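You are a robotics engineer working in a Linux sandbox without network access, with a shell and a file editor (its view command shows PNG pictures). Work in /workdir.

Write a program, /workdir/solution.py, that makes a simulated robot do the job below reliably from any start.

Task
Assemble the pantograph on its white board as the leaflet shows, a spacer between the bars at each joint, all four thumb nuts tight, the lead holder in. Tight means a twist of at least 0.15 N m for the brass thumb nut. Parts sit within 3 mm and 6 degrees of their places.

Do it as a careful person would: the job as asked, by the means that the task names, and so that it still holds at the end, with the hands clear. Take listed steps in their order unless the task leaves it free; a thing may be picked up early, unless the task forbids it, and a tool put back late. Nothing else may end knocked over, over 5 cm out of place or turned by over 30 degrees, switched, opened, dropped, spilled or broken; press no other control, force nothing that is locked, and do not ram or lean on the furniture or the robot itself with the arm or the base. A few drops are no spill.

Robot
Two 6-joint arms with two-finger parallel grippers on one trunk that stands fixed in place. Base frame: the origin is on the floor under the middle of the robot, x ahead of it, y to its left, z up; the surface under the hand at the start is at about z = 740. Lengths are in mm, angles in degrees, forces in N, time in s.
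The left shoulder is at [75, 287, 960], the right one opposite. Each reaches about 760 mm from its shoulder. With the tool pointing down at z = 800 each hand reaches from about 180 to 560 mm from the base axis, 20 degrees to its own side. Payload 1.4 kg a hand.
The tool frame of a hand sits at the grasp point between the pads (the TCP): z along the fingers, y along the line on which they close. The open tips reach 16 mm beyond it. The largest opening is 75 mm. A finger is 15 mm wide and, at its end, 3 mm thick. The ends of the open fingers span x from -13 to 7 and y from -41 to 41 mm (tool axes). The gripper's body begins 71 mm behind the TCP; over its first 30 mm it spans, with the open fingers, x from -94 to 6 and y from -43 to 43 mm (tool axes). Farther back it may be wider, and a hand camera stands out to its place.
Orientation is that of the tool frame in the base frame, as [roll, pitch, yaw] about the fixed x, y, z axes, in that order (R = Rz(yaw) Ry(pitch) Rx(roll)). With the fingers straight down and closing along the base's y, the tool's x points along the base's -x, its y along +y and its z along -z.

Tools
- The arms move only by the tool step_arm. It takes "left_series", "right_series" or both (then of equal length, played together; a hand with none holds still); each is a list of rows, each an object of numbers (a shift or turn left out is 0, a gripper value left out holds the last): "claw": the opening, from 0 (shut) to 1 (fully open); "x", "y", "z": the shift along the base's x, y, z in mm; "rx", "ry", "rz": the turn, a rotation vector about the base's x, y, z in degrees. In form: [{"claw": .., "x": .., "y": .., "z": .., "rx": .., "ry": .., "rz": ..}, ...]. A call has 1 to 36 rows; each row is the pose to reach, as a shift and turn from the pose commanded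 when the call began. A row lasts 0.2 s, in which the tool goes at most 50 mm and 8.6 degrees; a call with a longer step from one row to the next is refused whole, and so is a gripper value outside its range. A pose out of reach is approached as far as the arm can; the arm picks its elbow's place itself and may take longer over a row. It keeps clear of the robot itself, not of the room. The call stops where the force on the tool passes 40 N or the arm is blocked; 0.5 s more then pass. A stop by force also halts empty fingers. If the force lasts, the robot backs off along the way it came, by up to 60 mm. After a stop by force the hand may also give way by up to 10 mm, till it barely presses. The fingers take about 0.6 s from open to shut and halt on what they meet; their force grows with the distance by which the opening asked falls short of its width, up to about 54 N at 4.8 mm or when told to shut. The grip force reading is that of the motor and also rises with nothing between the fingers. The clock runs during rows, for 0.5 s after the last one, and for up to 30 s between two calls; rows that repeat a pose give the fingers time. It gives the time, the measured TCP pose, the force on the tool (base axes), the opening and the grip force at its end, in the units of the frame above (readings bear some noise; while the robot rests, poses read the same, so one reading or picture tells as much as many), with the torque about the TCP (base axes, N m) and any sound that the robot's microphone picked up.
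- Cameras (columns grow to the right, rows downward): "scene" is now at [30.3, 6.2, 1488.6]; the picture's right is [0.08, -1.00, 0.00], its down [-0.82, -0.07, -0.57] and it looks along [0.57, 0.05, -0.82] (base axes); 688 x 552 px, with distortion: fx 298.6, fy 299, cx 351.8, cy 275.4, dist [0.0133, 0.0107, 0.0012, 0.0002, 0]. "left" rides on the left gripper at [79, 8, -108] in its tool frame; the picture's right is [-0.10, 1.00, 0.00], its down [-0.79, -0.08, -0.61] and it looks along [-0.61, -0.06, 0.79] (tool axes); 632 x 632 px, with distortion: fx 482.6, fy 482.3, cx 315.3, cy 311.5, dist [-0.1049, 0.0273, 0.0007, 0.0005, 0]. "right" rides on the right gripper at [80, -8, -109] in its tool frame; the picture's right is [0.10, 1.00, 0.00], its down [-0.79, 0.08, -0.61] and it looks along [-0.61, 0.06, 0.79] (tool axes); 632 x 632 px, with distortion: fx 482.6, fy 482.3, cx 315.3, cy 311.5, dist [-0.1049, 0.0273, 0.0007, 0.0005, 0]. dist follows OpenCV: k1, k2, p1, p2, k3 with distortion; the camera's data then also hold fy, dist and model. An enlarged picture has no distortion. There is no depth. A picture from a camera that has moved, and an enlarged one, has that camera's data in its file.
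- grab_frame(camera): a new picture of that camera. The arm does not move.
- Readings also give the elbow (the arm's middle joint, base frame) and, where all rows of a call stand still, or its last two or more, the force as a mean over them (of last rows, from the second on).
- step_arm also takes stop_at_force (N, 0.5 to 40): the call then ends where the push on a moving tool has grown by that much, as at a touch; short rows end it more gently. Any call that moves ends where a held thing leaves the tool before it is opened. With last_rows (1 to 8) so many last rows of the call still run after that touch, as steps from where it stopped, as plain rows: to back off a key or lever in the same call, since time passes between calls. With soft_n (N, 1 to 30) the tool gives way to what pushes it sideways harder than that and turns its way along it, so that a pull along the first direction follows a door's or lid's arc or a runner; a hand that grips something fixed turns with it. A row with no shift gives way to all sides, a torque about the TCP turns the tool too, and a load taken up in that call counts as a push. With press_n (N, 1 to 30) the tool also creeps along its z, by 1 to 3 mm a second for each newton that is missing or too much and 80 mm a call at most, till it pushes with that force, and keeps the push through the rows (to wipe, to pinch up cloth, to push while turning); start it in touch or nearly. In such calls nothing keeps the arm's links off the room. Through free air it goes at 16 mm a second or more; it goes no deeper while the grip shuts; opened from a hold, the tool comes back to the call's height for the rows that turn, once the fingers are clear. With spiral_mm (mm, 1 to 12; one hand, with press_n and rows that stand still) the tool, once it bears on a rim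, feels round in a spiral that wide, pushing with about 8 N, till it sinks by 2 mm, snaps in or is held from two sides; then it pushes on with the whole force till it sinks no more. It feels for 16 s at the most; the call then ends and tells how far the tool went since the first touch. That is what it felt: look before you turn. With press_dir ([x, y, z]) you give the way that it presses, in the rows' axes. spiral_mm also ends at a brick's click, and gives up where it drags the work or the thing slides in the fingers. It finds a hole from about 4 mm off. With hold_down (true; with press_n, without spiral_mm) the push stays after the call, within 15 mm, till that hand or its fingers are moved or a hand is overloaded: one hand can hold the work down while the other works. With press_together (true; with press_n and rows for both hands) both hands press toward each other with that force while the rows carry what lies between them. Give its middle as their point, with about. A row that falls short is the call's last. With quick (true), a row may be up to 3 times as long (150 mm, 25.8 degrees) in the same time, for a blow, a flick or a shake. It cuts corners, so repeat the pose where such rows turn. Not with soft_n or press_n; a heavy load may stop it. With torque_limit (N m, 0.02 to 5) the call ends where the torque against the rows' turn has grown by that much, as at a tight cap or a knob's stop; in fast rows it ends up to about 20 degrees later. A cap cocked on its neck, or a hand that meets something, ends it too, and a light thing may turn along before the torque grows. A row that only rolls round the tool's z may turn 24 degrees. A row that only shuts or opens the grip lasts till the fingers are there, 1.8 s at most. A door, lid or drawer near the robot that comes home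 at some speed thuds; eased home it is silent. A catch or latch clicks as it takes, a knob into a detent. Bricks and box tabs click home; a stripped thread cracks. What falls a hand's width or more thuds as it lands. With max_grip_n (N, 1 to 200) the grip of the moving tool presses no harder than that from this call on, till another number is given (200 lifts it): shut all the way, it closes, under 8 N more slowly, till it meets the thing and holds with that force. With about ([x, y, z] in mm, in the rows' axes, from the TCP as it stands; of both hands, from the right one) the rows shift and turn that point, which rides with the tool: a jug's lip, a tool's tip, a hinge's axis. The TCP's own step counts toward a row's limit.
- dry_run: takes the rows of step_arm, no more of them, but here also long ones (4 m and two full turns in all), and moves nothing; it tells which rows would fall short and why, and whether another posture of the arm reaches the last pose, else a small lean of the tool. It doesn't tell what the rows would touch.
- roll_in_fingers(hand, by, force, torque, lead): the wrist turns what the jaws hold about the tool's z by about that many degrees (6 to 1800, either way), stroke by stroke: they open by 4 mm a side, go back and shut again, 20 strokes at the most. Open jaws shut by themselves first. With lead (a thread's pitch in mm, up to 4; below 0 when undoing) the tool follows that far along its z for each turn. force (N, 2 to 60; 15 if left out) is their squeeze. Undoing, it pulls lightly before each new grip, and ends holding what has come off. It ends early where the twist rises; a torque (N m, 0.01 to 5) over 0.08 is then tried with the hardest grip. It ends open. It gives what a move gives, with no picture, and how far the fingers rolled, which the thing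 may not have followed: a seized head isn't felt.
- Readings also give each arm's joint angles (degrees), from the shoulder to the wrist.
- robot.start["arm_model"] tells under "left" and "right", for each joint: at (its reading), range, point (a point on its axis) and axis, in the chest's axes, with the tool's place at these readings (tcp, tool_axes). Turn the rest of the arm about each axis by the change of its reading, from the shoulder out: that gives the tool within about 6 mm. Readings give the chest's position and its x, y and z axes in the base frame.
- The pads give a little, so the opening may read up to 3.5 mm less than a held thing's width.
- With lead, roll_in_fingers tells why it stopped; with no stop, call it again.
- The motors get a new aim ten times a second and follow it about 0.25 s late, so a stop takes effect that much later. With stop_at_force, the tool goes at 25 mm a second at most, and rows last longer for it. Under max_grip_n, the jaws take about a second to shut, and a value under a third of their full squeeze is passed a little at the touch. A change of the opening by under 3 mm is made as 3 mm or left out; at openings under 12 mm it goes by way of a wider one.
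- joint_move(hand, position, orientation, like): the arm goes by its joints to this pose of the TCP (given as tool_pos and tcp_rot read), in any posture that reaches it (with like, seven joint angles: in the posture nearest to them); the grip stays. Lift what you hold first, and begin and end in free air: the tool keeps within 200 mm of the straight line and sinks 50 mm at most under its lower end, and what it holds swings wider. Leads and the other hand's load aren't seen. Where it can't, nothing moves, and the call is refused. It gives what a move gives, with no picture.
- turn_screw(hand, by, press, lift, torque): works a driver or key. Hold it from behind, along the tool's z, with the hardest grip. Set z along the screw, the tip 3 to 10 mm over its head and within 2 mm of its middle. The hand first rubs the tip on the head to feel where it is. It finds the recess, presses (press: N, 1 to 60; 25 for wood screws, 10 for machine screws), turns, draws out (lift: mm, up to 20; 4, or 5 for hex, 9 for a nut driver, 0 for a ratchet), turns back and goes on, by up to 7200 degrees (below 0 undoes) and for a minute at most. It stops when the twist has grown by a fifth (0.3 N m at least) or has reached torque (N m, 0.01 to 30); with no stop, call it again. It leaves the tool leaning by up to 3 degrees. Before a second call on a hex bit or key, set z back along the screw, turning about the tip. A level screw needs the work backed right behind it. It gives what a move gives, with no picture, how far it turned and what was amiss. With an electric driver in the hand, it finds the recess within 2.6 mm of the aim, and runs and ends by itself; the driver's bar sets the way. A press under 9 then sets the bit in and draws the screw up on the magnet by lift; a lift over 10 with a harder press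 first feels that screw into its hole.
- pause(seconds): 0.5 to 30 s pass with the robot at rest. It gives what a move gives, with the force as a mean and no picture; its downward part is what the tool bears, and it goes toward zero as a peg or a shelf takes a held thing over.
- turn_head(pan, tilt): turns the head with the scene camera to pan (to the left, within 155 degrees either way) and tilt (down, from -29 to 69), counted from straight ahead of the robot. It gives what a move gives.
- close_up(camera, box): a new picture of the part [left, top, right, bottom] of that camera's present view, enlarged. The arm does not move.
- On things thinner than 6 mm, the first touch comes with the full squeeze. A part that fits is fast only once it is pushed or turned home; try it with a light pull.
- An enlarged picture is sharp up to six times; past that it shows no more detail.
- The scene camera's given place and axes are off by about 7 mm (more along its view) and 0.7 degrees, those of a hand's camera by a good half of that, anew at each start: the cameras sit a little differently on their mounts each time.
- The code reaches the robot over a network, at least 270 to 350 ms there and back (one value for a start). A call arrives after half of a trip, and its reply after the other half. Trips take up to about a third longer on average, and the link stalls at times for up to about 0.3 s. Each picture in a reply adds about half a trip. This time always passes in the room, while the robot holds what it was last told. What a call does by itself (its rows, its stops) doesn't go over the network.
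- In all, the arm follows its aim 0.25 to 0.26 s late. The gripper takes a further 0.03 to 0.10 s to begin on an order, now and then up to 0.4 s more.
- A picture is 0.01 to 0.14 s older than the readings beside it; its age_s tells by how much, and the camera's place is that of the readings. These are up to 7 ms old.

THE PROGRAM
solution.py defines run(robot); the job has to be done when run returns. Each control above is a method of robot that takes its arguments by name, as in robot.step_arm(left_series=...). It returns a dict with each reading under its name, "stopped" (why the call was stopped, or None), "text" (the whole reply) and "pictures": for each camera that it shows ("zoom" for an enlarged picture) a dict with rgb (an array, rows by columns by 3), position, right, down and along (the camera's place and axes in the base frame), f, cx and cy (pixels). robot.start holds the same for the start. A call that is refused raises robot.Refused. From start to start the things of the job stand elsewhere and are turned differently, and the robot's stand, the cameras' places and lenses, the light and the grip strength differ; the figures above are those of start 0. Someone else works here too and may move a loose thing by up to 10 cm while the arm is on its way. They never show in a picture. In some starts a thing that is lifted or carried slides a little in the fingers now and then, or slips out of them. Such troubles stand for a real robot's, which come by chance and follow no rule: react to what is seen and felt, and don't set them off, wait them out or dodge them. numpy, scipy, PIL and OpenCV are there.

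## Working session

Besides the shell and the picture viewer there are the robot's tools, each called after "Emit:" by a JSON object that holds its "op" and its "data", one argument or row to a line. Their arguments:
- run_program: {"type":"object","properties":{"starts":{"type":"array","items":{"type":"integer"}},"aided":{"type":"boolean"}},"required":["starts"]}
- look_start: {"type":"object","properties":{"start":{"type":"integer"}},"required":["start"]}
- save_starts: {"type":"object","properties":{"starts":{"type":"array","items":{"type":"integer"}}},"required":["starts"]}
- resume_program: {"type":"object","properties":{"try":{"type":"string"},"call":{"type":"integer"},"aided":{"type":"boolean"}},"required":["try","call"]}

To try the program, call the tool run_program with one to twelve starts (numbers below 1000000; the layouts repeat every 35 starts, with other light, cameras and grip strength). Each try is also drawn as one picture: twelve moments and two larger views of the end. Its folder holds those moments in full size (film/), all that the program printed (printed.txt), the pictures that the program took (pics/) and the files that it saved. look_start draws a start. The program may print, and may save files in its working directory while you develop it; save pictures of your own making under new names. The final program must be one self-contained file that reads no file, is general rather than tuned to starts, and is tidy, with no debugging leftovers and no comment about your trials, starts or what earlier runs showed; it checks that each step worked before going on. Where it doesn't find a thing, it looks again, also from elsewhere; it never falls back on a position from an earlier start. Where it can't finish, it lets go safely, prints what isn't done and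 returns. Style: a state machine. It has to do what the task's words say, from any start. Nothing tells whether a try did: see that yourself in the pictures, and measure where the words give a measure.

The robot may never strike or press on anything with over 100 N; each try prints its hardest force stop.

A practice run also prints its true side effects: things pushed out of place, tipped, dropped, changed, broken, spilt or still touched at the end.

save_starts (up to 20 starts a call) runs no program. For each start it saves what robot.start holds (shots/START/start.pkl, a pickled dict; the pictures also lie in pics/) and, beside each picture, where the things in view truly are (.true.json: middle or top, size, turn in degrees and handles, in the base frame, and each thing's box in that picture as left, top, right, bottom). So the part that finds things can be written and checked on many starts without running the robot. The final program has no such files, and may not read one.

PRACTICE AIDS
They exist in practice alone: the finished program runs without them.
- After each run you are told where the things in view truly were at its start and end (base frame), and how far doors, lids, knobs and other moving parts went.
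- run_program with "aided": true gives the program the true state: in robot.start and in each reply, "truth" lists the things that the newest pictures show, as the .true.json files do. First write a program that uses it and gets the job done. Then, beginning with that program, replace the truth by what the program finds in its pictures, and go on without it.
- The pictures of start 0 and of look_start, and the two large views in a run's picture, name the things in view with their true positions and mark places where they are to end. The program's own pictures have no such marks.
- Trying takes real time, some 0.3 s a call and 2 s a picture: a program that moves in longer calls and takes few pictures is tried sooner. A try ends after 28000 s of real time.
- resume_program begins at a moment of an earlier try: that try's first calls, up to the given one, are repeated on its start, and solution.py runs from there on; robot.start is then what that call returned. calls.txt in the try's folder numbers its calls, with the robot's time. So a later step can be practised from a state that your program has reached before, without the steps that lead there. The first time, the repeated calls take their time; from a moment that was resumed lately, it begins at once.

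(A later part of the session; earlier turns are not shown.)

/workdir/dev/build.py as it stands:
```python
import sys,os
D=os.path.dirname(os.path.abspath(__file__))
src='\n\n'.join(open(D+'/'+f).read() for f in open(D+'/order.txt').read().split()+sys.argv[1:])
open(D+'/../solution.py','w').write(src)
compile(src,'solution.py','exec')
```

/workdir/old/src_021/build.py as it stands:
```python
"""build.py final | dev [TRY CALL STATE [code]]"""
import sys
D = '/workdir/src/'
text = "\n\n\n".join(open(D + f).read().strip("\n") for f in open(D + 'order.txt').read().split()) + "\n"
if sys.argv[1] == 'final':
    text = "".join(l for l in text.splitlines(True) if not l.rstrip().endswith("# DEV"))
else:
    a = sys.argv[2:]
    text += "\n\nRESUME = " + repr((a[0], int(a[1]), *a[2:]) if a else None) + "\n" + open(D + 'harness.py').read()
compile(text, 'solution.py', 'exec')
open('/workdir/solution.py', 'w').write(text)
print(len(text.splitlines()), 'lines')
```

```bash
cd /workdir; cat src/harness.py; cat src/build.py; grep -n "" runs/031_start24/log.txt | sed -n '/\[37[0-9] /,/\[41[0-9] /p' | cut -c1-220 | head -90
```

```text
import pickle as _pickle
import glob as _glob
import traceback as _traceback
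import time as _time


class Spy:
    """Dev only: counts calls, keeps a log, saves and loads checkpoints."""
    def __init__(self, robot):
        self._robot, self.calls, self.start, self.Refused = robot, RESUME[1] if RESUME else 0, robot.start, robot.Refused
        self.troubles = 0
        self.file, self.raw = open("log.txt", "a"), open("raw.txt", "a")
        self.now, self.last_truth, self.reply, self.t0 = robot.start.get("time_s", 0), [], robot.start, _time.time()

    def __getattr__(self, name):
        if name.startswith("__"):
        method = getattr(self._robot, name)
        def call(**k):
            self.calls += 1
            reply = method(**k)
            self.now = reply.get("time_s", self.now)
            if name in ("grab_frame", "close_up"):
                self.last_truth = reply.get("truth", [])
            else:
                self.reply = reply
            plain = ("time_s", "chest", "head pan") + tuple(h + k for h in ("left", "right") for k in (
                "_tool_pos", "_tcp_rot", "_wrist_force", "_mean force", "_ft_torque", "_finger_gap", "_grip_force", "_joint angles", "_elbow", " joints allow"))
            odd = [l for l in reply["text"].split("\n") if l.strip() and not l.startswith(plain + ("stops so far",)) and "torque grew" not in l] if name not in ("grab_frame", "close_up") else []
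            if odd:
                log("TEXT", name, odd)
            hands = [h for h in ("left", "right") if h + "_series" in k or k.get("hand") == h]
            print(self.calls, self.now, name, {q: (len(v) if q.endswith("series") else v) for q, v in k.items()},
                  *[reply.get(h + q) for h in hands for q in ("_tool_pos", "_tcp_rot", "_wrist_force", "_ft_torque", "_finger_gap", "_grip_force")], file=self.raw, flush=True)
            return reply
        return call


def log(*a):
    np.set_printoptions(suppress=True, linewidth=250, precision=1)
    a = [round(float(v), 2) if isinstance(v, (float, np.floating)) else v for v in a]
    print(f"[{SPY.calls} {SPY.now:.0f}s]", *a, file=SPY.file, flush=True)


def status(arm):
    return "F" + str(SPY.reply.get(arm.hand + "_wrist_force")) + " T" + str(SPY.reply.get(arm.hand + "_ft_torque")) + f" gap {arm.gap}"


def versus(T, kind):
    """The estimate minus the truth, both relative to the board."""
    try:
        skin = kind.shape.skin
        centre = apply(T, (skin.min(0) + skin.max(0)) / 2)
        board = [t for t in SPY.last_truth if t["name"] == "pantograph board"]
        if board:
            SPY.board = flat(*board[0]["centre"][:2], BOARD_TOP, board[0]["yaw"] + 90)
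        things = [t for t in SPY.last_truth if t["name"].split()[-1] == kind.name.split()[-1]]
        if not things:
            return ""
        centre = apply(SPY.board @ inv(SPY.job.scene.board), centre)
        t = min(things, key=lambda t: norm(centre - t["centre"]))
        return f"truth {t['centre']} tilt {t['tilt']} yaw {t['yaw']} d {(centre - t['centre']).round(1)} mytilt {tilt(T):.1f}"
    except Exception as e:
        return ""


def _names():
    named = {id(v): k for k, v in globals().items() if isinstance(v, (Shape, Kind)) or isinstance(v, type) and v.__module__ == Spy.__module__}
    named.update({id(g): f"GOALS[{i}]" for i, g in enumerate(GOALS)})
    named.update({id(v.shape): f"{k}.shape" for k, v in globals().items() if isinstance(v, Kind)})
    named.update({id(s): f"State.{s.name}" for s in State})
    return named


def checkpoint(job):
    SPY.job = job
    log("==", job.state.name, f"real {_time.time() - SPY.t0:.0f} cpu {_time.process_time():.0f}")
    named = _names()
    class P(_pickle.Pickler):
        def persistent_id(self, o):
            if isinstance(o, Spy):
                return "SPY"
            if id(o) in named:
                return named[id(o)]
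            if isinstance(o, Relief):
                return "None"
            if isinstance(o, np.ndarray) and o.ndim == 3 and o.shape[0] > 400 and o.shape[1] > 400:
                return f"np.zeros({o.shape}, np.uint8)"
    with open(f"state_{SPY.calls:04d}_{job.state.name}.pkl", "wb") as f:
        P(f).dump(job)
    SPY.troubles += job.state is State.RECOVER
    if job.state.name == STOP or SPY.troubles > 7 or _time.time() - SPY.t0 > 8400:
        raise Enough()


class Enough(Exception):
    pass


def load_state(path):
    class U(_pickle.Unpickler):
        def persistent_load(self, key):
            return eval(key)
    job = U(open(path, "rb")).load()
    if not hasattr(job, "part"):
        job.part = job.nut if job.state.name in ("RUN_DOWN", "TIGHTEN") else job.route and job.route.part
    if job.route is not None:
        job.route.relief = job.scene.relief(job.route.part)
    return job


class Runner:
    def __init__(self, job):
        self.job = job

    def run(self):
        try:
            self.job.run()
        except Enough:
            log("STOPPED")
        except Exception:
            log("CRASH", _traceback.format_exc())
            raise
        log("END", [g.name for g in self.job.open_goals()])


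def resume(robot):
    if not RESUME:
        return Runner(Job(robot))
    job = load_state(sorted(_glob.glob(f"/workdir/runs/{RESUME[0]}/state_{RESUME[1]:04d}_{RESUME[2]}*.pkl"))[0])
    if RESUME[3:]:
        globals()["job"] = job
        SPY.job = job
        try:
            exec(open(RESUME[3]).read() if RESUME[3].endswith(".py") else RESUME[3], globals())
        except Exception:
            log("CRASH", _traceback.format_exc())
            job.state = State.DONE
    return Runner(job)


def spy(robot):
    global SPY
    SPY = Spy(robot)
    import os
    log({k: v for k, v in os.environ.items() if "THREAD" in k}, cv2.getNumThreads())
    return SPY


def overlay(view, things, covers=(), name=""):
    img = ((view.rgb / 255.) ** 0.8 * 255).astype(np.uint8)
    for u in view.project(visible_edges(view, things, covers)[0]):
        cv2.circle(img, (int(u[0] * 16), int(u[1] * 16)), 12, (255, 0, 255), -1, cv2.LINE_AA, 4)
    cv2.imwrite(f"ov_{SPY.calls:04d}{name}.jpg", img[..., ::-1], [cv2.IMWRITE_JPEG_QUALITY, 80])
"""build.py final | dev [TRY CALL STATE [code]]"""
import os, sys
D = '/workdir/src/'
text = "\n\n\n".join(open(D + f).read().strip("\n") for f in open(D + 'order.txt').read().split()) + "\n"
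if sys.argv[1] == 'final':
    text = "".join(l for l in text.splitlines(True) if not l.rstrip().endswith("# DEV"))
else:
    a = sys.argv[2:]
    text += "\n\nRESUME = " + repr((a[0], int(a[1]), *a[2:]) if a else None) + f"\nSTOP = {os.environ.get('STOP')!r}\n" + open(D + 'harness.py').read()
compile(text, 'solution.py', 'exec')
open('/workdir/solution.py', 'w').write(text)
print(len(text.splitlines()), 'lines')
521:[371 674s] == CHECK real 1279 cpu 96
522:[372 674s]     search 1.0 0.98 [-0.1  0.1 -0.1  0.   0.1  0.1]
523:[372 674s] mounted short pale bar [-0.1  0.1 -0.1  0.   0.1  0.1] 0.98 422 truth [453.0, 189.0, 781.0] tilt 0 yaw 33.0 d [ 0.7  1.2 -0.1] mytilt 0.1
524:[372 674s] == CHOOSE real 1280 cpu 96
525:[372 674s] == FETCH real 1282 cpu 98
526:[372 674s] FETCH long blue bar from top to pencil left cost 5.14 at [499.1 543.6 766.1] lean 9.96 width 22 skew 0 slack 0.0 roll 0.0 margin 37.48
527:[372 674s]   viewpoint 0.0 0.0 0.0 1418 1418 1857
528:[374 681s]     search 1.0 0.96 [ 0.3 -0.1 -0.3  0.  -0.  -0.1]
529:[374 681s] loose long blue bar [ 0.3 -0.1 -0.3  0.  -0.  -0.1] 0.96 479 truth [503.0, 543.0, 764.0] tilt 0 yaw 0.0 d [-2.7  1.5 -0.2] mytilt 0.1
530:[376 685s]    settle [-1.2  1.   1.   0.1  0.2  0.2]
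531:[378 687s] gripped 20.8 [ 0.3  0.   0.1 -0.2  0.1 -0.3]
532:[380 689s]     search 1.0 1.0 [-0.7  0.1  0.  -0.  -0.1 -0. ]
533:[380 689s] load long blue bar [-0.7  0.1  0.  -0.  -0.1 -0. ] 1.0 382 truth [502.0, 543.0, 807.0] tilt 0 yaw 0.0 d [-1.6  0.2  0.7] mytilt 0.1
534:[380 689s] == CARRY real 1301 cpu 99
535:[380 689s] CARRY False [387.1 465.  754. ] lean 9.86
536:[381 692s] TEXT step_arm ['stopped in row 6 (left hand): the held thing left the tool; the commanded pose is now the measured one']
537:[381 692s] TROUBLE CARRY the part slipped out of the fingers
538:[381 692s] == RECOVER real 1304 cpu 99
539:[383 695s] == SURVEY real 1307 cpu 99
540:[386 699s] board 0.9 1946 [-0.9 -1.7 -0.   0.   0.  -0.1]
541:[387 699s] mat 0.89 726 [-1.  -1.4 -0.  -0.   0.  -0.1]
542:[388 699s] mat 0.97 451 [-1.5 -0.6 -0.   0.   0.  -0.1]
543:[389 699s]   merit green pencil socket True 0.79
544:[389 699s]   seen long blue bar 0.92 [449.1 510.6 766.1] 0.2 -17.24 False
545:[389 699s]   merit lead holder False 0.74
546:[389 699s]   merit thumb nut False 0.9
547:[389 699s]   merit thumb nut False 0.91
548:[389 699s]   merit thumb nut False 0.92
549:[389 699s]   merit thumb nut False 0.91
550:[389 699s] == CHOOSE real 1326 cpu 104
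551:[389 699s] == FETCH real 1326 cpu 104
552:[389 699s] FETCH long blue bar from top to pencil left cost 3.25 at [449.1 510.6 766.1] lean 0.2 width 22 skew 0 slack 0.0 roll 0.0 margin 16.56
553:[389 699s]   viewpoint 0.0 0.0 0.0 1033 1033 1327
554:[391 710s]     search 1.0 0.32 [ 6.8 -7.4  0.6 -0.  -0.  -2.1]
555:[391 710s]     search 0.6 0.34 [ 5.1 -6.3  4.9 -0.2 -0.5 -2.1]
556:[391 710s] loose long blue bar [ 6.8 -7.4  0.6 -0.  -0.  -2.1] 0.32 551 truth [454.0, 510.0, 764.0] tilt 7 yaw -22.0 d [ 4.6 -7.1  0.7] mytilt 0.2
557:[393 715s]   seen long blue bar 0.79 [450.6 510.6 765.7] 0.14 160.86 False
558:[393 715s] == CHOOSE real 1340 cpu 106
559:[393 715s] == FETCH real 1340 cpu 106
560:[393 715s] FETCH long blue bar from top to pencil left cost 0.63 at [450.6 510.6 765.7] lean 0.14 width 22 skew 0 slack 0.0 roll 0.0 margin 38.84
561:[393 715s]   viewpoint 0.0 0.0 0.0 1355 1355 1483
562:[395 721s]     search 1.0 0.65 [-1.   1.3  0.1  0.   0.  -2.5]
563:[395 721s] loose long blue bar [-1.   1.3  0.1  0.   0.  -2.5] 0.65 458 truth [454.0, 510.0, 764.0] tilt 7 yaw -22.0 d [-1.8  1.6 -0.3] mytilt 0.1
564:[397 725s]    settle [ 0.9 -0.7  1.5  0.  -0.1  0.1]
565:[399 727s] gripped 20.8 [ 0.  -0.1  0.1 -0.   0.  -0.1]
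566:[401 729s]     search 1.0 0.42 [-0.9 -0.1  0.4 -0.   0.1 -0.2]
567:[401 729s]     search 0.75 0.73 [-1.9  0.1  5.6 -0.4 -5.6 -0.2]
568:[401 729s] load long blue bar [-1.9  0.1  5.6 -0.4 -5.6 -0.2] 0.73 274 truth [454.0, 510.0, 810.0] tilt 6 yaw -22.0 d [-1.   1.3 -0.7] mytilt 5.6
569:[401 729s] == CARRY real 1356 cpu 107
570:[401 729s] CARRY True [492.5  98.  783. ] lean 5.6
571:[403 734s]     search 1.0 0.75 [ 0.1  0.   0.1 -0.  -0.1 -0. ]
572:[403 734s]     search 0.75 0.75 [ 0.1 -0.   0.2 -0.3 -0.3 -0. ]
573:[403 734s] load long blue bar [ 0.1  0.   0.1 -0.  -0.1 -0. ] 0.75 274 truth [497.0, 98.0, 815.0] tilt 2 yaw 33.0 d [0.7 0.1 0.8] mytilt 0.3
574:[403 734s] == INSERT real 1364 cpu 107
575:[404 734s]     search 1.0 0.88 [-0.5 -0.5 -0.6  0.   0.   0. ]
576:[404 734s] board [-0.5 -0.5 -0.6  0.   0.   0. ] 0.88 672
577:[404 734s]   line (0, 0) 19.0 [[1.5, 0.3, 13.8], [1.0, 1.1, 12.8]] [ 0.2 -0.2 -0.3]
578:[406 738s]     search 1.0 0.87 [-0.8 -0.9 -0.8  0.   0.  -0.1]
579:[406 738s] board [-0.8 -0.9 -0.8  0.   0.  -0.1] 0.87 605
580:[406 738s]   line (0, 0) 19.0 [[0.1, 1.2, 1.0], [0.7, 0.3, 0.8]] [ 0.  -0.   0.3]
581:[408 740s]     search 1.0 0.88 [-0.  -0.  -0.7  0.   0.  -0. ]
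582:[408 740s] board [-0.  -0.  -0.7  0.   0.  -0. ] 0.88 612
583:[408 740s]   line (0, 0) 19.0 [[0.2, 0.8, 0.8], [0.7, -0.1, 0.6]] [-0.  -0.1  0.3]
584:[410 743s]     search 1.0 0.87 [ 0.4  0.1 -0.7 -0.   0.  -0. ]
```

```bash
cd /workdir; STOP=REACH_NUT python3 src/build.py dev 031_start24 383 SURVEY; ls runs | tail -15
```

```text
2161 lines
028_start97
029_start70
030_start74
031_start22
031_start24
031_start28
031_start29
031_start30
031_start33
031_start34
031_start36
031_start38
031_start40
031_start42
031_start45
```

Emit:
{"op": "resume_program", "data": {
  "try": "031_start24",
  "call": 383,
  "aided": true
}}

```text
start 24: the program ran to its end; ended at 782 s after 55 calls; force stops 0; side effects: none; picture: runs/032_start24/film.png
truly, at the start (base frame, mm): pantograph board middle [491.0, 159.0, 763.0], turned -91.0 degrees; long brown bar middle [503.0, 425.0, 764.0], turned 0.0 degrees; short pale bar middle [503.0, 485.0, 764.0], turned 0.0 degrees; long blue bar middle [503.0, 543.0, 764.0], turned 0.0 degrees; short pale bar middle [503.0, 367.0, 764.0], turned 0.0 degrees; black pivot middle [460.0, -19.0, 763.0], turned -5.0 degrees; white spacer middle [478.0, -75.0, 759.0], turned -90.0 degrees; black pivot middle [599.0, -274.0, 772.0], turned -177.0 degrees; white spacer middle [478.0, -130.0, 759.0], turned -90.0 degrees; black pivot middle [577.0, -1.0, 756.0], turned 10.0 degrees; white spacer middle [478.0, -185.0, 759.0], turned -90.0 degrees; red tracer pivot middle [554.0, -244.0, 772.0], turned 65.0 degrees; white spacer middle [478.0, -240.0, 759.0], turned -90.0 degrees; green pencil socket middle [545.0, -173.0, 769.0], turned -66.0 degrees; orange lead holder middle [621.0, -185.0, 803.0], turned -90.0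 degrees; brass thumb nut middle [398.0, -75.0, 755.0], turned -90.0 degrees
truly, at the end (base frame, mm): pantograph board middle [491.0, 159.0, 763.0], turned -91.0 degrees; long brown bar middle [499.0, 219.0, 771.0], turned -35.0 degrees; short pale bar middle [453.0, 189.0, 781.0], turned 33.0 degrees; long blue bar middle [496.0, 97.0, 781.0], turned -147.0 degrees; short pale bar middle [452.0, 128.0, 771.0], turned -35.0 degrees; black pivot middle [588.0, 157.0, 773.0], turned -1.0 degrees; white spacer middle [587.0, 157.0, 776.0], turned -75.0 degrees; black pivot middle [496.0, 98.0, 773.0], turned 179.0 degrees; red tracer pivot middle [408.0, 161.0, 773.0], turned 89.0 degrees; green pencil socket middle [405.0, 39.0, 770.0], turned -91.0 degrees; orange lead holder middle [620.0, -184.0, 803.0], turned -90.0 degrees; brass thumb nut middle [588.0, 157.0, 796.0], turned -55.0 degrees; brass thumb nut middle [397.0, -129.0, 755.0], turned -90.0 degrees; brass thumb nut middle [397.0, -184.0, 755.0], turned -90.0 degrees; brass thumb nut middle [397.0, -239.0, 755.0], turned -90.0 degrees; pantograph leaflet middle [783.0, 145.0, 873.0], turned -90.0 degrees
```

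```bash
cd /workdir; cut -c1-200 runs/032_start24/log.txt | head -90
```

```text
[383 695s] {'OPENBLAS_NUM_THREADS': '1', 'OMP_NUM_THREADS': '1'} 2
[383 695s] == SURVEY real 0 cpu 2
[386 699s] board 0.9 1946 [-0.8 -1.7 -0.   0.   0.  -0.1]
[387 699s] mat 0.88 726 [-1.  -1.3 -0.  -0.   0.  -0.1]
[388 699s] mat 0.98 451 [-1.5 -0.6 -0.   0.   0.  -0.1]
[389 699s]   merit green pencil socket True 0.79
[389 699s]   seen long blue bar 0.91 [449.1 510.6 766.1] 0.2 -17.24 False
[389 699s]   merit lead holder False 0.74
[389 699s]   merit thumb nut False 0.9
[389 699s]   merit thumb nut False 0.92
[389 699s]   merit thumb nut False 0.92
[389 699s]   merit thumb nut False 0.92
[389 699s] == CHOOSE real 15 cpu 5
[389 699s] == FETCH real 16 cpu 5
[389 699s] FETCH long blue bar from top to pencil left cost 3.25 at [449.1 510.6 766.1] lean 0.2 width 22 skew 0 slack 0.0 roll 0.0 margin 16.57
[389 699s]   viewpoint 0.0 0.0 0.0 1033 1033 1327
[391 709s]     search 1.0 0.33 538 [ 7.1 -4.7  0.4  0.  -0.  -2.2]
[391 709s]     search 0.6 0.34 531 [ 3.3 -6.7  6.  -0.  -0.6 -1. ]
[391 709s]     search 0.75 1.0 524 [ 0.9  1.  -0.8  1.1 -5.8 -4.8]
[391 709s] loose long blue bar [ 0.9  1.  -0.8  1.1 -5.8 -4.8] 1.0 524 truth [454.0, 510.0, 764.0] tilt 7 yaw -22.0 d [-0.9  0.8 -0.7] mytilt 6.0
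[393 715s]    settle [ 0.4  0.2  1.9  0.4 -0.2 -0. ]
[395 718s] gripped 20.8 [ 0.7 -0.5 -0.2  0.  -0.2  0.1]
[397 719s]     search 1.0 0.98 415 [-0.8  0.1 -0.1 -0.  -0.1  0.1]
[397 719s]     search 1.0 0.86 366 [-0.8  0.1 -0.  -0.  -0.   0.1]
[397 719s] load long blue bar [-0.8  0.1 -0.1 -0.  -0.1  0.1] 0.98 415 truth [453.0, 510.0, 821.0] tilt 6 yaw -22.0 d [-1.3  0.4 -0.1] mytilt 6.0 0.86
[397 719s] == CARRY real 39 cpu 7
[397 719s] CARRY True [492.5  98.  783. ] lean 0.07
[399 725s]     search 1.0 1.0 415 [-0.2 -0.1  0.2 -0.  -0.  -0. ]
[399 725s] load long blue bar [-0.2 -0.1  0.2 -0.  -0.  -0. ] 1.0 415 truth [494.0, 99.0, 813.0] tilt 1 yaw -147.0 d [1.  0.9 0.6] mytilt 0.4
[399 725s] == INSERT real 51 cpu 7
[400 725s]     search 1.0 0.88 746 [-0.1  0.1 -0.7  0.  -0.  -0. ]
[400 725s] board [-0.1  0.1 -0.7  0.  -0.  -0. ] 0.88 746
[400 725s]   line (0, 0) 19.0 [[-2.3, 2.6, 10.4], [-1.4, 1.2, 12.2]] [-0.2  0.4  0.4]
[402 728s]     search 1.0 0.94 505 [-0.2 -0.5 -0.9  0.  -0.  -0. ]
[402 728s] board [-0.2 -0.5 -0.9  0.  -0.  -0. ] 0.94 505
[402 728s]   line (0, 0) 19.0 [[2.1, -1.2, 1.9], [0.8, 0.8, 2.0]] [ 0.1  0.1 -0.6]
[404 731s]     search 1.0 0.93 561 [ 0.5  0.2 -0.5 -0.   0.  -0.1]
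[404 731s] board [ 0.5  0.2 -0.5 -0.   0.  -0.1] 0.93 561
[404 731s]   line (0, 0) 19.0 [[-0.2, -0.2, 0.2], [-0.3, -0.0, -0.4]] [-0.1 -0.3 -0. ]
[406 734s]     search 1.0 0.98 415 [ 0.   0.  -0.  -0.  -0.  -0.1]
[406 734s] load long blue bar [ 0.   0.  -0.  -0.  -0.  -0.1] 0.98 415 truth [495.0, 97.0, 792.0] tilt 1 yaw -147.0 d [1.3 1.  0.9] mytilt 0.1
[406 734s]   step 12.67 over -0.08 off [-0.6  0.2 12.4  0.1 -0.1  0.5] F[-1.6, 1.0, 0.9] T[-0.02, 0.06, -0.02] gap 20.8
[408 737s]     search 1.0 0.99 415 [ 0. -0. -0. -0. -0.  0.]
[408 737s] load long blue bar [ 0. -0. -0. -0. -0.  0.] 0.99 415 truth [495.0, 97.0, 787.0] tilt 1 yaw -147.0 d [1.2 0.7 0.5] mytilt 0.1
[408 737s]   step 6.33 over 0.85 off [-0.7 -0.2  7.   0.1 -0.1  0.5] F[-0.3, 0.3, 0.5] T[-0.01, 0.01, 0.0] gap 20.8
[410 740s]     search 1.0 0.91 415 [ 0. -0.  0. -0.  0.  0.]
[410 740s] load long blue bar [ 0. -0.  0. -0.  0.  0.] 0.91 415 truth [495.0, 97.0, 781.0] tilt 1 yaw -147.0 d [1.  0.9 0.5] mytilt 0.2
[410 740s]   step 0.0 over 1.35 off [-0.9  0.   1.  -0.  -0.2  0.5] F[-0.4, 0.2, 0.5] T[-0.02, 0.02, 0.0] gap 20.8
[411 742s]   pressed [-0.2 -1.8  0.  -0.1 -0.3  0.4] F[-1.6, 2.6, 4.3] T[-0.08, 0.13, -0.04] gap 20.8
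[414 746s] == CHECK real 134 cpu 10
[415 746s]     search 1.0 0.95 488 [ 0.4 -0.5  0.2  0.  -0.1  0.3]
[415 746s] mounted long blue bar [ 0.4 -0.5  0.2  0.  -0.1  0.3] 0.95 488 truth [496.0, 97.0, 781.0] tilt 0 yaw -147.0 d [0.3 1.  0.2] mytilt 0.1
[415 746s] == CHOOSE real 136 cpu 10
[415 746s] == FETCH real 137 cpu 11
[415 746s] FETCH thumb nut on the top joint left cost 0.6 at [394.3 -73.8 757.5] lean 20.05 width 25.0 skew 0 slack 0.0 roll 0.0 margin 50.86
[415 746s]   viewpoint 0.0 0.0 0.0 297 297 300
[417 752s]     search 1.0 0.95 297 [-2.5  0.9  1.8  0.  -0.  -0. ]
[417 752s] loose thumb nut [-2.5  0.9  1.8  0.  -0.  -0. ] 0.95 297 truth [397.0, -74.0, 755.0] tilt 0 yaw -90.0 d [0.4 0.6 2.3] mytilt 0.1
[419 756s]    settle [ 1.   0.5  1.9  0.2 -0.2 -0.2]
[421 758s] gripped 23.8 [ 0.4 -0.  -0.6 -0.  -0.2  0.1]
[423 760s]     search 1.0 1.0 204 [-2.1  0.2 -0.2  0.1 -0.1 -0. ]
[423 760s] load thumb nut [-2.1  0.2 -0.2  0.1 -0.1 -0. ] 1.0 204 truth [397.0, -75.0, 809.0] tilt 0 yaw -90.0 d [0.7 1.3 2.2] mytilt 0.2
[423 760s] == CARRY real 157 cpu 12
[423 760s] CARRY True [584.3 156.3 798.5] lean 19.87
[425 764s]     search 1.0 0.99 203 [-0.5  0.   0.2 -0.3  0.   0.1]
[425 764s] load thumb nut [-0.5  0.   0.2 -0.3  0.   0.1] 0.99 203 truth [590.0, 155.0, 818.0] tilt 1 yaw -55.0 d [-1.5  2.5  1. ] mytilt 0.4
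[425 764s] == INSERT real 166 cpu 12
[426 764s]     search 1.0 0.94 1835 [-1.1  1.1  0.1  0.  -0.   0.4]
[426 764s] board [-1.1  1.1  0.1  0.  -0.   0.4] 0.94 1835
[426 764s]   line (0, 0) 13.0 [[1.8, -0.9, 12.4], [1.8, -0.9, 12.4]] [ 0.4 -0.2 -0.4]
[428 768s]     search 1.0 0.89 1595 [ 0.1 -0.9  0.2  0.  -0.1 -0.1]
[428 768s] board [ 0.1 -0.9  0.2  0.  -0.1 -0.1] 0.89 1595
[428 768s]   line (0, 0) 13.0 [[-1.0, 1.6, -0.4], [-1.0, 1.6, -0.4]] [0.1 0.3 0.1]
[430 771s]     search 1.0 0.83 1862 [-0.3  0.1  0.1  0.  -0.   0.1]
[430 771s] board [-0.3  0.1  0.1  0.  -0.   0.1] 0.83 1862
[430 771s]   line (0, 0) 13.0 [[0.6, -0.8, 0.6], [0.6, -0.8, 0.6]] [ 0.1 -0.  -0.1]
[432 773s]     search 1.0 0.91 1621 [ 0.7 -0.5  0.1  0.  -0.1 -0.1]
[432 773s] board [ 0.7 -0.5  0.1  0.  -0.1 -0.1] 0.91 1621
[432 773s]   line (0, 0) 13.0 [[-0.6, 0.6, 0.1], [-0.6, 0.6, 0.1]] [0.1 0.1 0. ]
[433 777s]   step 6.0 over 0.57 off [-1.   0.6  6.6  0.1  0.   0.1] F[1.2, -0.2, 1.7] T[0.02, 0.0, 0.0] gap 23.5
[434 778s]   pressed [-0.9  0.8  6.2  0.1 -0.   0.1] F[2.5, 0.1, 4.6] T[-0.02, 0.09, 0.0] gap 23.5
[437 782s] == CHECK real 215 cpu 14
[438 782s]     search 1.0 0.89 298 [-0.1  2.4  1.4 -0.2 -0.4 -0. ]
[438 782s] mounted thumb nut [-0.1  2.4  1.4 -0.2 -0.4 -0. ] 0.89 298 truth [588.0, 157.0, 796.0] tilt 0 yaw -55.0 d [-0.1  2.7  1.9] mytilt 0.4
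[438 782s] == CHOOSE real 217 cpu 14
[438 782s] == REACH_NUT real 217 cpu 14
[438 782s] STOPPED
[438 782s] END ['thumb nut on the top joint', 'thumb nut on the left joint', 'thumb nut on the right joint', 'thumb nut on the tracer joint', 'lead holder in the socket']
```

```bash
cd /workdir; cat src/geometry.py src/shapes.py
```

```text
"""Assembles the pantograph: pivots, lower bars, spacers, upper bars, thumb nuts, lead holder.

Things are found by fitting models of their edges to the pictures. The white board is the
reference for all places, and each arm is calibrated against it. Lengths are in mm, angles
in degrees; a pose is a 4 x 4 matrix, and most helpers also take stacks of them.
"""
import contextlib
import functools
import itertools
import math
from dataclasses import dataclass, field, replace
from enum import Enum, auto

import cv2
import numpy as np
from scipy.spatial import ConvexHull
from scipy.spatial.transform import Rotation
from scipy.stats.qmc import Halton


# ---------------------------------------------------------------- poses

IDENTITY = np.eye(3)
EX, EY, EZ = IDENTITY


def norm(vectors):
    return np.sqrt(np.einsum("...i,...i", vectors, vectors))


def unit(vectors):
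    return vectors / (norm(vectors)[..., None] + 1e-12)


def stack(*columns):
    return np.stack(np.broadcast_arrays(*columns), -1).astype(float)


def turn(axis, angle):
    """The rotation about a coordinate axis (0, 1 or 2)."""
    c, s = np.cos(np.radians(angle)), np.sin(np.radians(angle))
    R = np.tile(IDENTITY, np.shape(angle) + (1, 1))
    i, j = (axis + 1) % 3, (axis + 2) % 3
    R[..., i, i], R[..., i, j], R[..., j, i], R[..., j, j] = c, -s, s, c
    return R


def rot(vector):
    matrices = Rotation.from_rotvec(np.radians(vector).reshape(-1, 3)).as_matrix()
    return matrices.reshape(np.shape(vector) + (3,))


def rotvec(R):
    return np.degrees(Rotation.from_matrix(R.reshape(-1, 3, 3)).as_rotvec()).reshape(R.shape[:-1])


def pose(R=IDENTITY, p=(0, 0, 0)):
    T = np.zeros(np.broadcast_shapes(np.shape(R)[:-2], np.shape(p)[:-1]) + (4, 4))
    T[..., :3, :3], T[..., :3, 3], T[..., 3, 3] = R, p, 1.0
    return T


def flat(x, y, z, yaw=0.0):
    return pose(turn(2, yaw), stack(x, y, z))


def inv(T):
    R = T[..., :3, :3].swapaxes(-1, -2)
    return pose(R, -(R @ T[..., :3, 3:])[..., 0])


def apply(T, points):
    """The points as carried by a pose, or by each pose of a stack."""
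    carried = T[..., :3, :3].reshape(-1, 3) @ np.reshape(points, (-1, 3)).T + T[..., :3, 3].reshape(-1, 1)
    return np.moveaxis(carried.reshape(T.shape[:-2] + (3,) + np.shape(points)[:-1]), T.ndim - 2, -1)


def shifted(T, shift):
    return pose(T[..., :3, :3], T[..., :3, 3] + shift)


def raised(T, height):
    return shifted(T, stack(0, 0, height))


def difference(a, b):
    """The shift and the rotation vector that take pose b to pose a."""
    turned = rotvec(a[..., :3, :3] @ b[..., :3, :3].swapaxes(-1, -2))
    return np.concatenate([a[..., :3, 3] - b[..., :3, 3], turned], -1)


def displaced(T, change):
    return pose(rot(change[..., 3:]) @ T[..., :3, :3], T[..., :3, 3] + change[..., :3])


def twist(frame, vector):
    """The motion by a shift and a rotation vector that are given in a frame."""
    return frame @ pose(rot(vector[..., 3:]), vector[..., :3]) @ inv(frame)


def heading(vector):
    return np.degrees(np.arctan2(vector[..., 1], vector[..., 0]))


def tilt(T):
    return np.degrees(np.arccos(np.clip(T[..., 2, 2], -1, 1)))


def tool_rot(yaw, pitch):
    """Fingers down and the camera behind them, then leaning back by pitch and heading along yaw."""
    return turn(2, yaw) @ turn(1, 180.0 - np.asarray(pitch))


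def combinations(*values):
    return np.array(list(itertools.product(*values)), float)


def grid(*ranges):
    """All combinations of the values -half ... half in steps, for pairs (half, step); 0 stands for none."""
    return combinations(*[np.arange(-(r[0] // r[1]), r[0] // r[1] + 1) * r[1] if r else [0] for r in ranges])


# ---------------------------------------------------------------- kinematics

SIDE = {"left": 1.0, "right": -1.0}
ARM_BASE = {hand: np.array([60.0, 300.0 * side, 960.0]) for hand, side in SIDE.items()}
JOINT_LOW = np.array([-145.0, -85.0, 25.0, -86.5, 4.0, -116.0])
JOINT_HIGH = np.array([170.0, 115.0, 172.0, 86.5, 176.0, 116.0])
SHOULDER, UPPER_ARM, FOREARM, FOREARM_BEND, WRIST_LINK = 20.0, 264.0, 252.24, 13.76, 74.0
WRIST_IN_TOOL = np.array([-44.0, 0.0, -166.3])


def link_angles(q):
    """How far the upper arm, the forearm and the wrist link lean from the vertical, in radians."""
    return np.radians([q[..., 1], q[..., 1] + q[..., 2] - FOREARM_BEND, q[..., 1] + q[..., 2] + q[..., 3]])


def forward(hand, q):
    """The tool's pose for six joint angles."""
    side, (a, b, c) = SIDE[hand], link_angles(q)
    wrist = stack(SHOULDER + UPPER_ARM * np.sin(a) + FOREARM * np.sin(b) + WRIST_LINK * np.sin(c), 0,
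                  UPPER_ARM * np.cos(a) + FOREARM * np.cos(b) + WRIST_LINK * np.cos(c))
    R = turn(1, np.degrees(c)) @ turn(0, -side * (q[..., 4] - 90)) @ turn(2, -side * q[..., 5])
    return pose(turn(2, -side * q[..., 0]), ARM_BASE[hand]) @ pose(R, wrist - R @ WRIST_IN_TOOL)


def inverse(hand, T):
    """The joint angles for a pose, elbow up; out of reach, the arm is stretched toward it."""
    side, wrist = SIDE[hand], apply(T, WRIST_IN_TOOL) - ARM_BASE[hand]
    R = turn(2, -heading(wrist)) @ T[..., :3, :3]
    lean = np.arctan2(R[..., 0, 2], R[..., 2, 2]) % (2 * np.pi)
    swing, roll = np.arcsin(np.clip(-R[..., 1, 2], -1, 1)), np.arctan2(R[..., 1, 0], R[..., 1, 1])
    out = norm(wrist[..., :2]) - SHOULDER - WRIST_LINK * np.sin(lean)
    up = wrist[..., 2] - WRIST_LINK * np.cos(lean)
    bend = np.arccos(np.clip((out ** 2 + up ** 2 - UPPER_ARM ** 2 - FOREARM ** 2) / (2 * UPPER_ARM * FOREARM), -1, 1))
    rise = np.arctan2(out, up) - np.arctan2(FOREARM * np.sin(bend), UPPER_ARM + FOREARM * np.cos(bend))
    q = np.degrees(stack(-side * np.radians(heading(wrist)), rise, bend, lean - rise - bend, -side * swing, -side * roll))
    return q + [0, 0, FOREARM_BEND, -FOREARM_BEND, 90, 0]


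def feasible(q):
    """The nearest joint angles within their ranges; a bent elbow draws the tool in and leaves it its height."""
    lack = np.maximum(JOINT_LOW[2] - q[..., 2:3], 0)
    return np.clip(q + lack * [0, -0.49, 1, -0.51, 0, 0], JOINT_LOW, JOINT_HIGH)


def stretch(elbow):
    """The length of the arm from its shoulder to its wrist link."""
    return (UPPER_ARM + FOREARM) * np.cos(np.radians(elbow - FOREARM_BEND) / 2)


def gravity_loads(hand, q):
    """Rough torques (N m) that the arm's own weight puts on its joints."""
    (a, b, c), swing = link_angles(q), np.radians(q[..., 4] - 90)
    wrist = (0.8 + 0.52 * np.cos(swing)) * np.sin(c)
    elbow = wrist + 4.9 * np.sin(b)
    return stack(0, elbow + 7.9 * np.sin(a), elbow, wrist, 0.52 * np.sin(swing) * np.cos(c), 0)
# ---------------------------------------------------------------- shapes

CONVEX, CONCAVE, ROD_LEFT, ROD_RIGHT = range(4)


class Solid:
    """A convex body."""

    def __init__(self, corners):
        self.corners = np.asarray(corners, float)
        hull = ConvexHull(self.corners)
        self.planes, self.faces = np.unique(np.round(hull.equations, 5), axis=0), self.corners[hull.simplices]
        self.centre = (self.corners.min(0) + self.corners.max(0)) / 2
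        self.radius = norm(self.corners - self.centre).max()

    def skin(self, spacing):
        """Points all over its surface, about that far apart, its corners among them."""
        points = [self.corners]
        for a, b, c in self.faces:
            count = math.ceil(2 * max(norm(a - b), norm(b - c), norm(c - a)) / spacing)
            shares = combinations(range(count + 1), range(count + 1)) / count
            points.append(a + shares[shares.sum(1) <= 1.0001] @ np.array([b - a, c - a]))
        points = np.concatenate(points)
        points = points[np.argsort(-self.depth(points, 2), kind="stable")]
        _, first = np.unique(np.round((points - self.centre) / spacing), axis=0, return_index=True)
        return np.unique(np.r_[self.corners, points[first]], axis=0)

    def depth(self, points, rank=1):
        """How far points lie outside the nearest face (or the second nearest); below 0 inside."""
        return np.sort(points @ self.planes[:, :3].T + self.planes[:, 3], -1)[..., -rank]


class Shape:
    """A rigid thing as convex solids (for hiding and touching) and sampled edges (for fitting)."""

    STEP = 0.5

    def __init__(self):
        self.solids, self.edges = [], np.zeros((0, 14))

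    def _add(self, points, tangents, first, second, radius, mode):
        columns = [np.broadcast_to(c, points.shape) for c in (points, tangents, first, second)]
        self.edges = np.r_[self.edges, np.hstack(columns + [np.broadcast_to([radius, mode], (len(points), 2))])]
        return self

    def line(self, a, b, first=EZ, second=0.0, radius=0.0, mode=CONVEX):
        """An edge between faces with the normals first and second, rounded by radius."""
        a, b = np.asarray(a, float), np.asarray(b, float)
        count = max(1, int(norm(b - a) / self.STEP))
        return self._add(a + np.outer((np.arange(count) + 0.5) / count, b - a), unit(b - a), first, second, radius, mode)

    def ring(self, radius, z, up=1.0, out=1.0, mode=CONVEX, at=(0, 0)):
        radial = turn(2, np.linspace(0, 360, int(2 * np.pi * radius / self.STEP), endpoint=False)) @ EX
        return self._add(radial * radius + [*at, z], np.cross(EZ, radial), EZ * up, radial * out, 0.0, mode)

    def rod(self, radius, low, high, at=(0, 0)):
        for mode in (ROD_LEFT, ROD_RIGHT):
            self.line([*at, low], [*at, high], 0.0, 0.0, radius, mode)
        return self

    def hull(self, corners):
        self.solids.append(Solid(corners))
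        return self

    def block(self, low, high):
        return self.hull(combinations(*zip(low, high)))

    def drum(self, radius, low, high, at=(0, 0)):
        rim = turn(2, np.arange(0, 360, 22.5)) @ EX * radius
        return self.hull(np.r_[rim + [*at, low], rim + [*at, high]])

    def box(self, low, high, radius=0.0, foot=True):
        """A block with its twelve edges, rounded by radius; those of its foot may be left out."""
        inner = np.array([low, high], float) + [[radius], [-radius]]
        for k, si, sj in itertools.product(range(3), (0, 1), (0, 1)):
            i, j, ends = (k + 1) % 3, (k + 2) % 3, inner.copy()
            ends[:, i], ends[:, j] = inner[si, i], inner[sj, j]
            if foot or ends[1, 2] > inner[0, 2]:
                self.line(*ends, IDENTITY[i] * (2 * si - 1), IDENTITY[j] * (2 * sj - 1), radius)
        return self.block(low, high)

    def skin(self):
        return np.concatenate([solid.skin(4.0) for solid in self.solids])

    def outline(self, eye, stride):
        """The edge points that face an eye, their tangents and, on the silhouette, the way out."""
        e = self.edges[stride // 2::stride]
        point, tangent, first, second, radius, mode = e[:, :3], e[:, 3:6], e[:, 6:9], e[:, 9:12], e[:, 12:13], e[:, 13]
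        ray = unit(eye - point)
        facing = stack((first * ray).sum(1), (second * ray).sum(1))
        is_rod, crease, across = mode >= ROD_LEFT, (facing > 0.02).all(1), np.cross(tangent, ray)
        keep = np.where(mode == CONCAVE, (facing > 0.12).all(1), (facing > 0.02).any(1) | is_rod) & (norm(across) > 0.2)
        sign = np.where(is_rod, np.where(mode == ROD_LEFT, 1.0, -1.0), np.sign((across * (first + second)).sum(1)))
        out = np.where(crease[:, None], (first + second) * 0.7071, unit(across) * sign[:, None])
        rim = (~crease & (norm(second) > 0) | is_rod)[:, None]
        return (point + radius * out)[keep], tangent[keep], (out * rim)[keep]


@dataclass(eq=False)
class Body:
    """A shape at a pose. As a cover it counts as larger by margin; below its floor it is not to be seen."""
    shape: Shape
    pose: np.ndarray
    margin: float = -0.35
    floor: float = -np.inf


def moved(bodies, motion):
    return [replace(body, pose=motion @ body.pose) for body in bodies]


def hidden(points, eye, bodies):
    """Which points lie behind one of the bodies, as seen from the eye."""
    result, distances, ways = np.zeros(len(points), bool), norm(points - eye), unit(points - eye)
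    for body in bodies:
        start = apply(inv(body.pose), eye)
        for solid in body.shape.solids:
            offset, radius = solid.centre - start, solid.radius + abs(body.margin)
            grazing = math.sqrt(offset @ offset - radius ** 2) if offset @ offset > radius ** 2 else -np.inf
            index = np.flatnonzero((ways @ (body.pose[:3, :3] @ offset) > grazing) & ~result)
            if len(index):
                slope = ways[index] @ (body.pose[:3, :3] @ solid.planes[:, :3].T)
                slope[np.abs(slope) < 1e-9] = 1e-9
                cut = (body.margin - solid.planes[:, :3] @ start - solid.planes[:, 3]) / slope
                enter, leave = np.where(slope < 0, cut, 0).max(1), np.where(slope > 0, cut, np.inf).min(1)
                result[index] = np.maximum(enter, 0) < np.minimum(leave, distances[index])
    return result


class Relief:
    """The height of everything on the table, on a grid of millimetres."""

    LOW, SIZE = np.array([-100, -850]), np.array([1100, 1700])

    def __init__(self, bodies, ground):
        self.levels = {0: np.full(self.SIZE, ground, np.float32)}
        for body in bodies:
            for solid in body.shape.solids:
                self._draw(solid, body.pose)

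    def _draw(self, solid, T):
        corners = apply(T, solid.corners)[:, :2] - self.LOW
        low, high = (np.clip(v, 0, self.SIZE).astype(int) for v in (corners.min(0), corners.max(0) + 2))
        x, y = np.ogrid[low[0]:high[0], low[1]:high[1]]
        top, bottom = np.inf, -np.inf
        for a, b, c, d in solid.planes @ inv(T):
            z = -(a * (x + self.LOW[0]) + b * (y + self.LOW[1]) + d) / (c if abs(c) > 1e-6 else 1e-6)
            top, bottom = (top, np.maximum(bottom, z)) if c < -1e-6 else (np.minimum(top, z), bottom)
        patch = self.levels[0][low[0]:high[0], low[1]:high[1]]
        patch[:] = np.where(top > bottom, np.maximum(patch, top), patch)

    def height(self, points, reach=0):
        """The greatest height within a reach of each point."""
        if reach not in self.levels:
            outline = cv2.getStructuringElement(cv2.MORPH_ELLIPSE if reach < 16 else cv2.MORPH_RECT, (2 * reach + 1,) * 2)
            self.levels[reach] = cv2.dilate(self.levels[0], outline)
        i, j = (np.clip(points[..., k] + (0.5 - self.LOW[k]), 0, self.SIZE[k] - 1).astype(np.int32) for k in (0, 1))
        return self.levels[reach][i, j]

    def clearance(self, poses, points, reach=0):
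        """For each pose, the least height of points that ride with it over what is within their reach."""
        stacked, points, least = poses.reshape(-1, 4, 4).astype(np.float32), points.astype(np.float32), []
        for chunk in np.array_split(stacked, len(stacked) * len(points) // 400000 + 1):
            placed = apply(chunk, points)
            least.append((placed[..., 2] - self.height(placed, reach)).min(-1))
        return np.concatenate(least).reshape(poses.shape[:-2])
```

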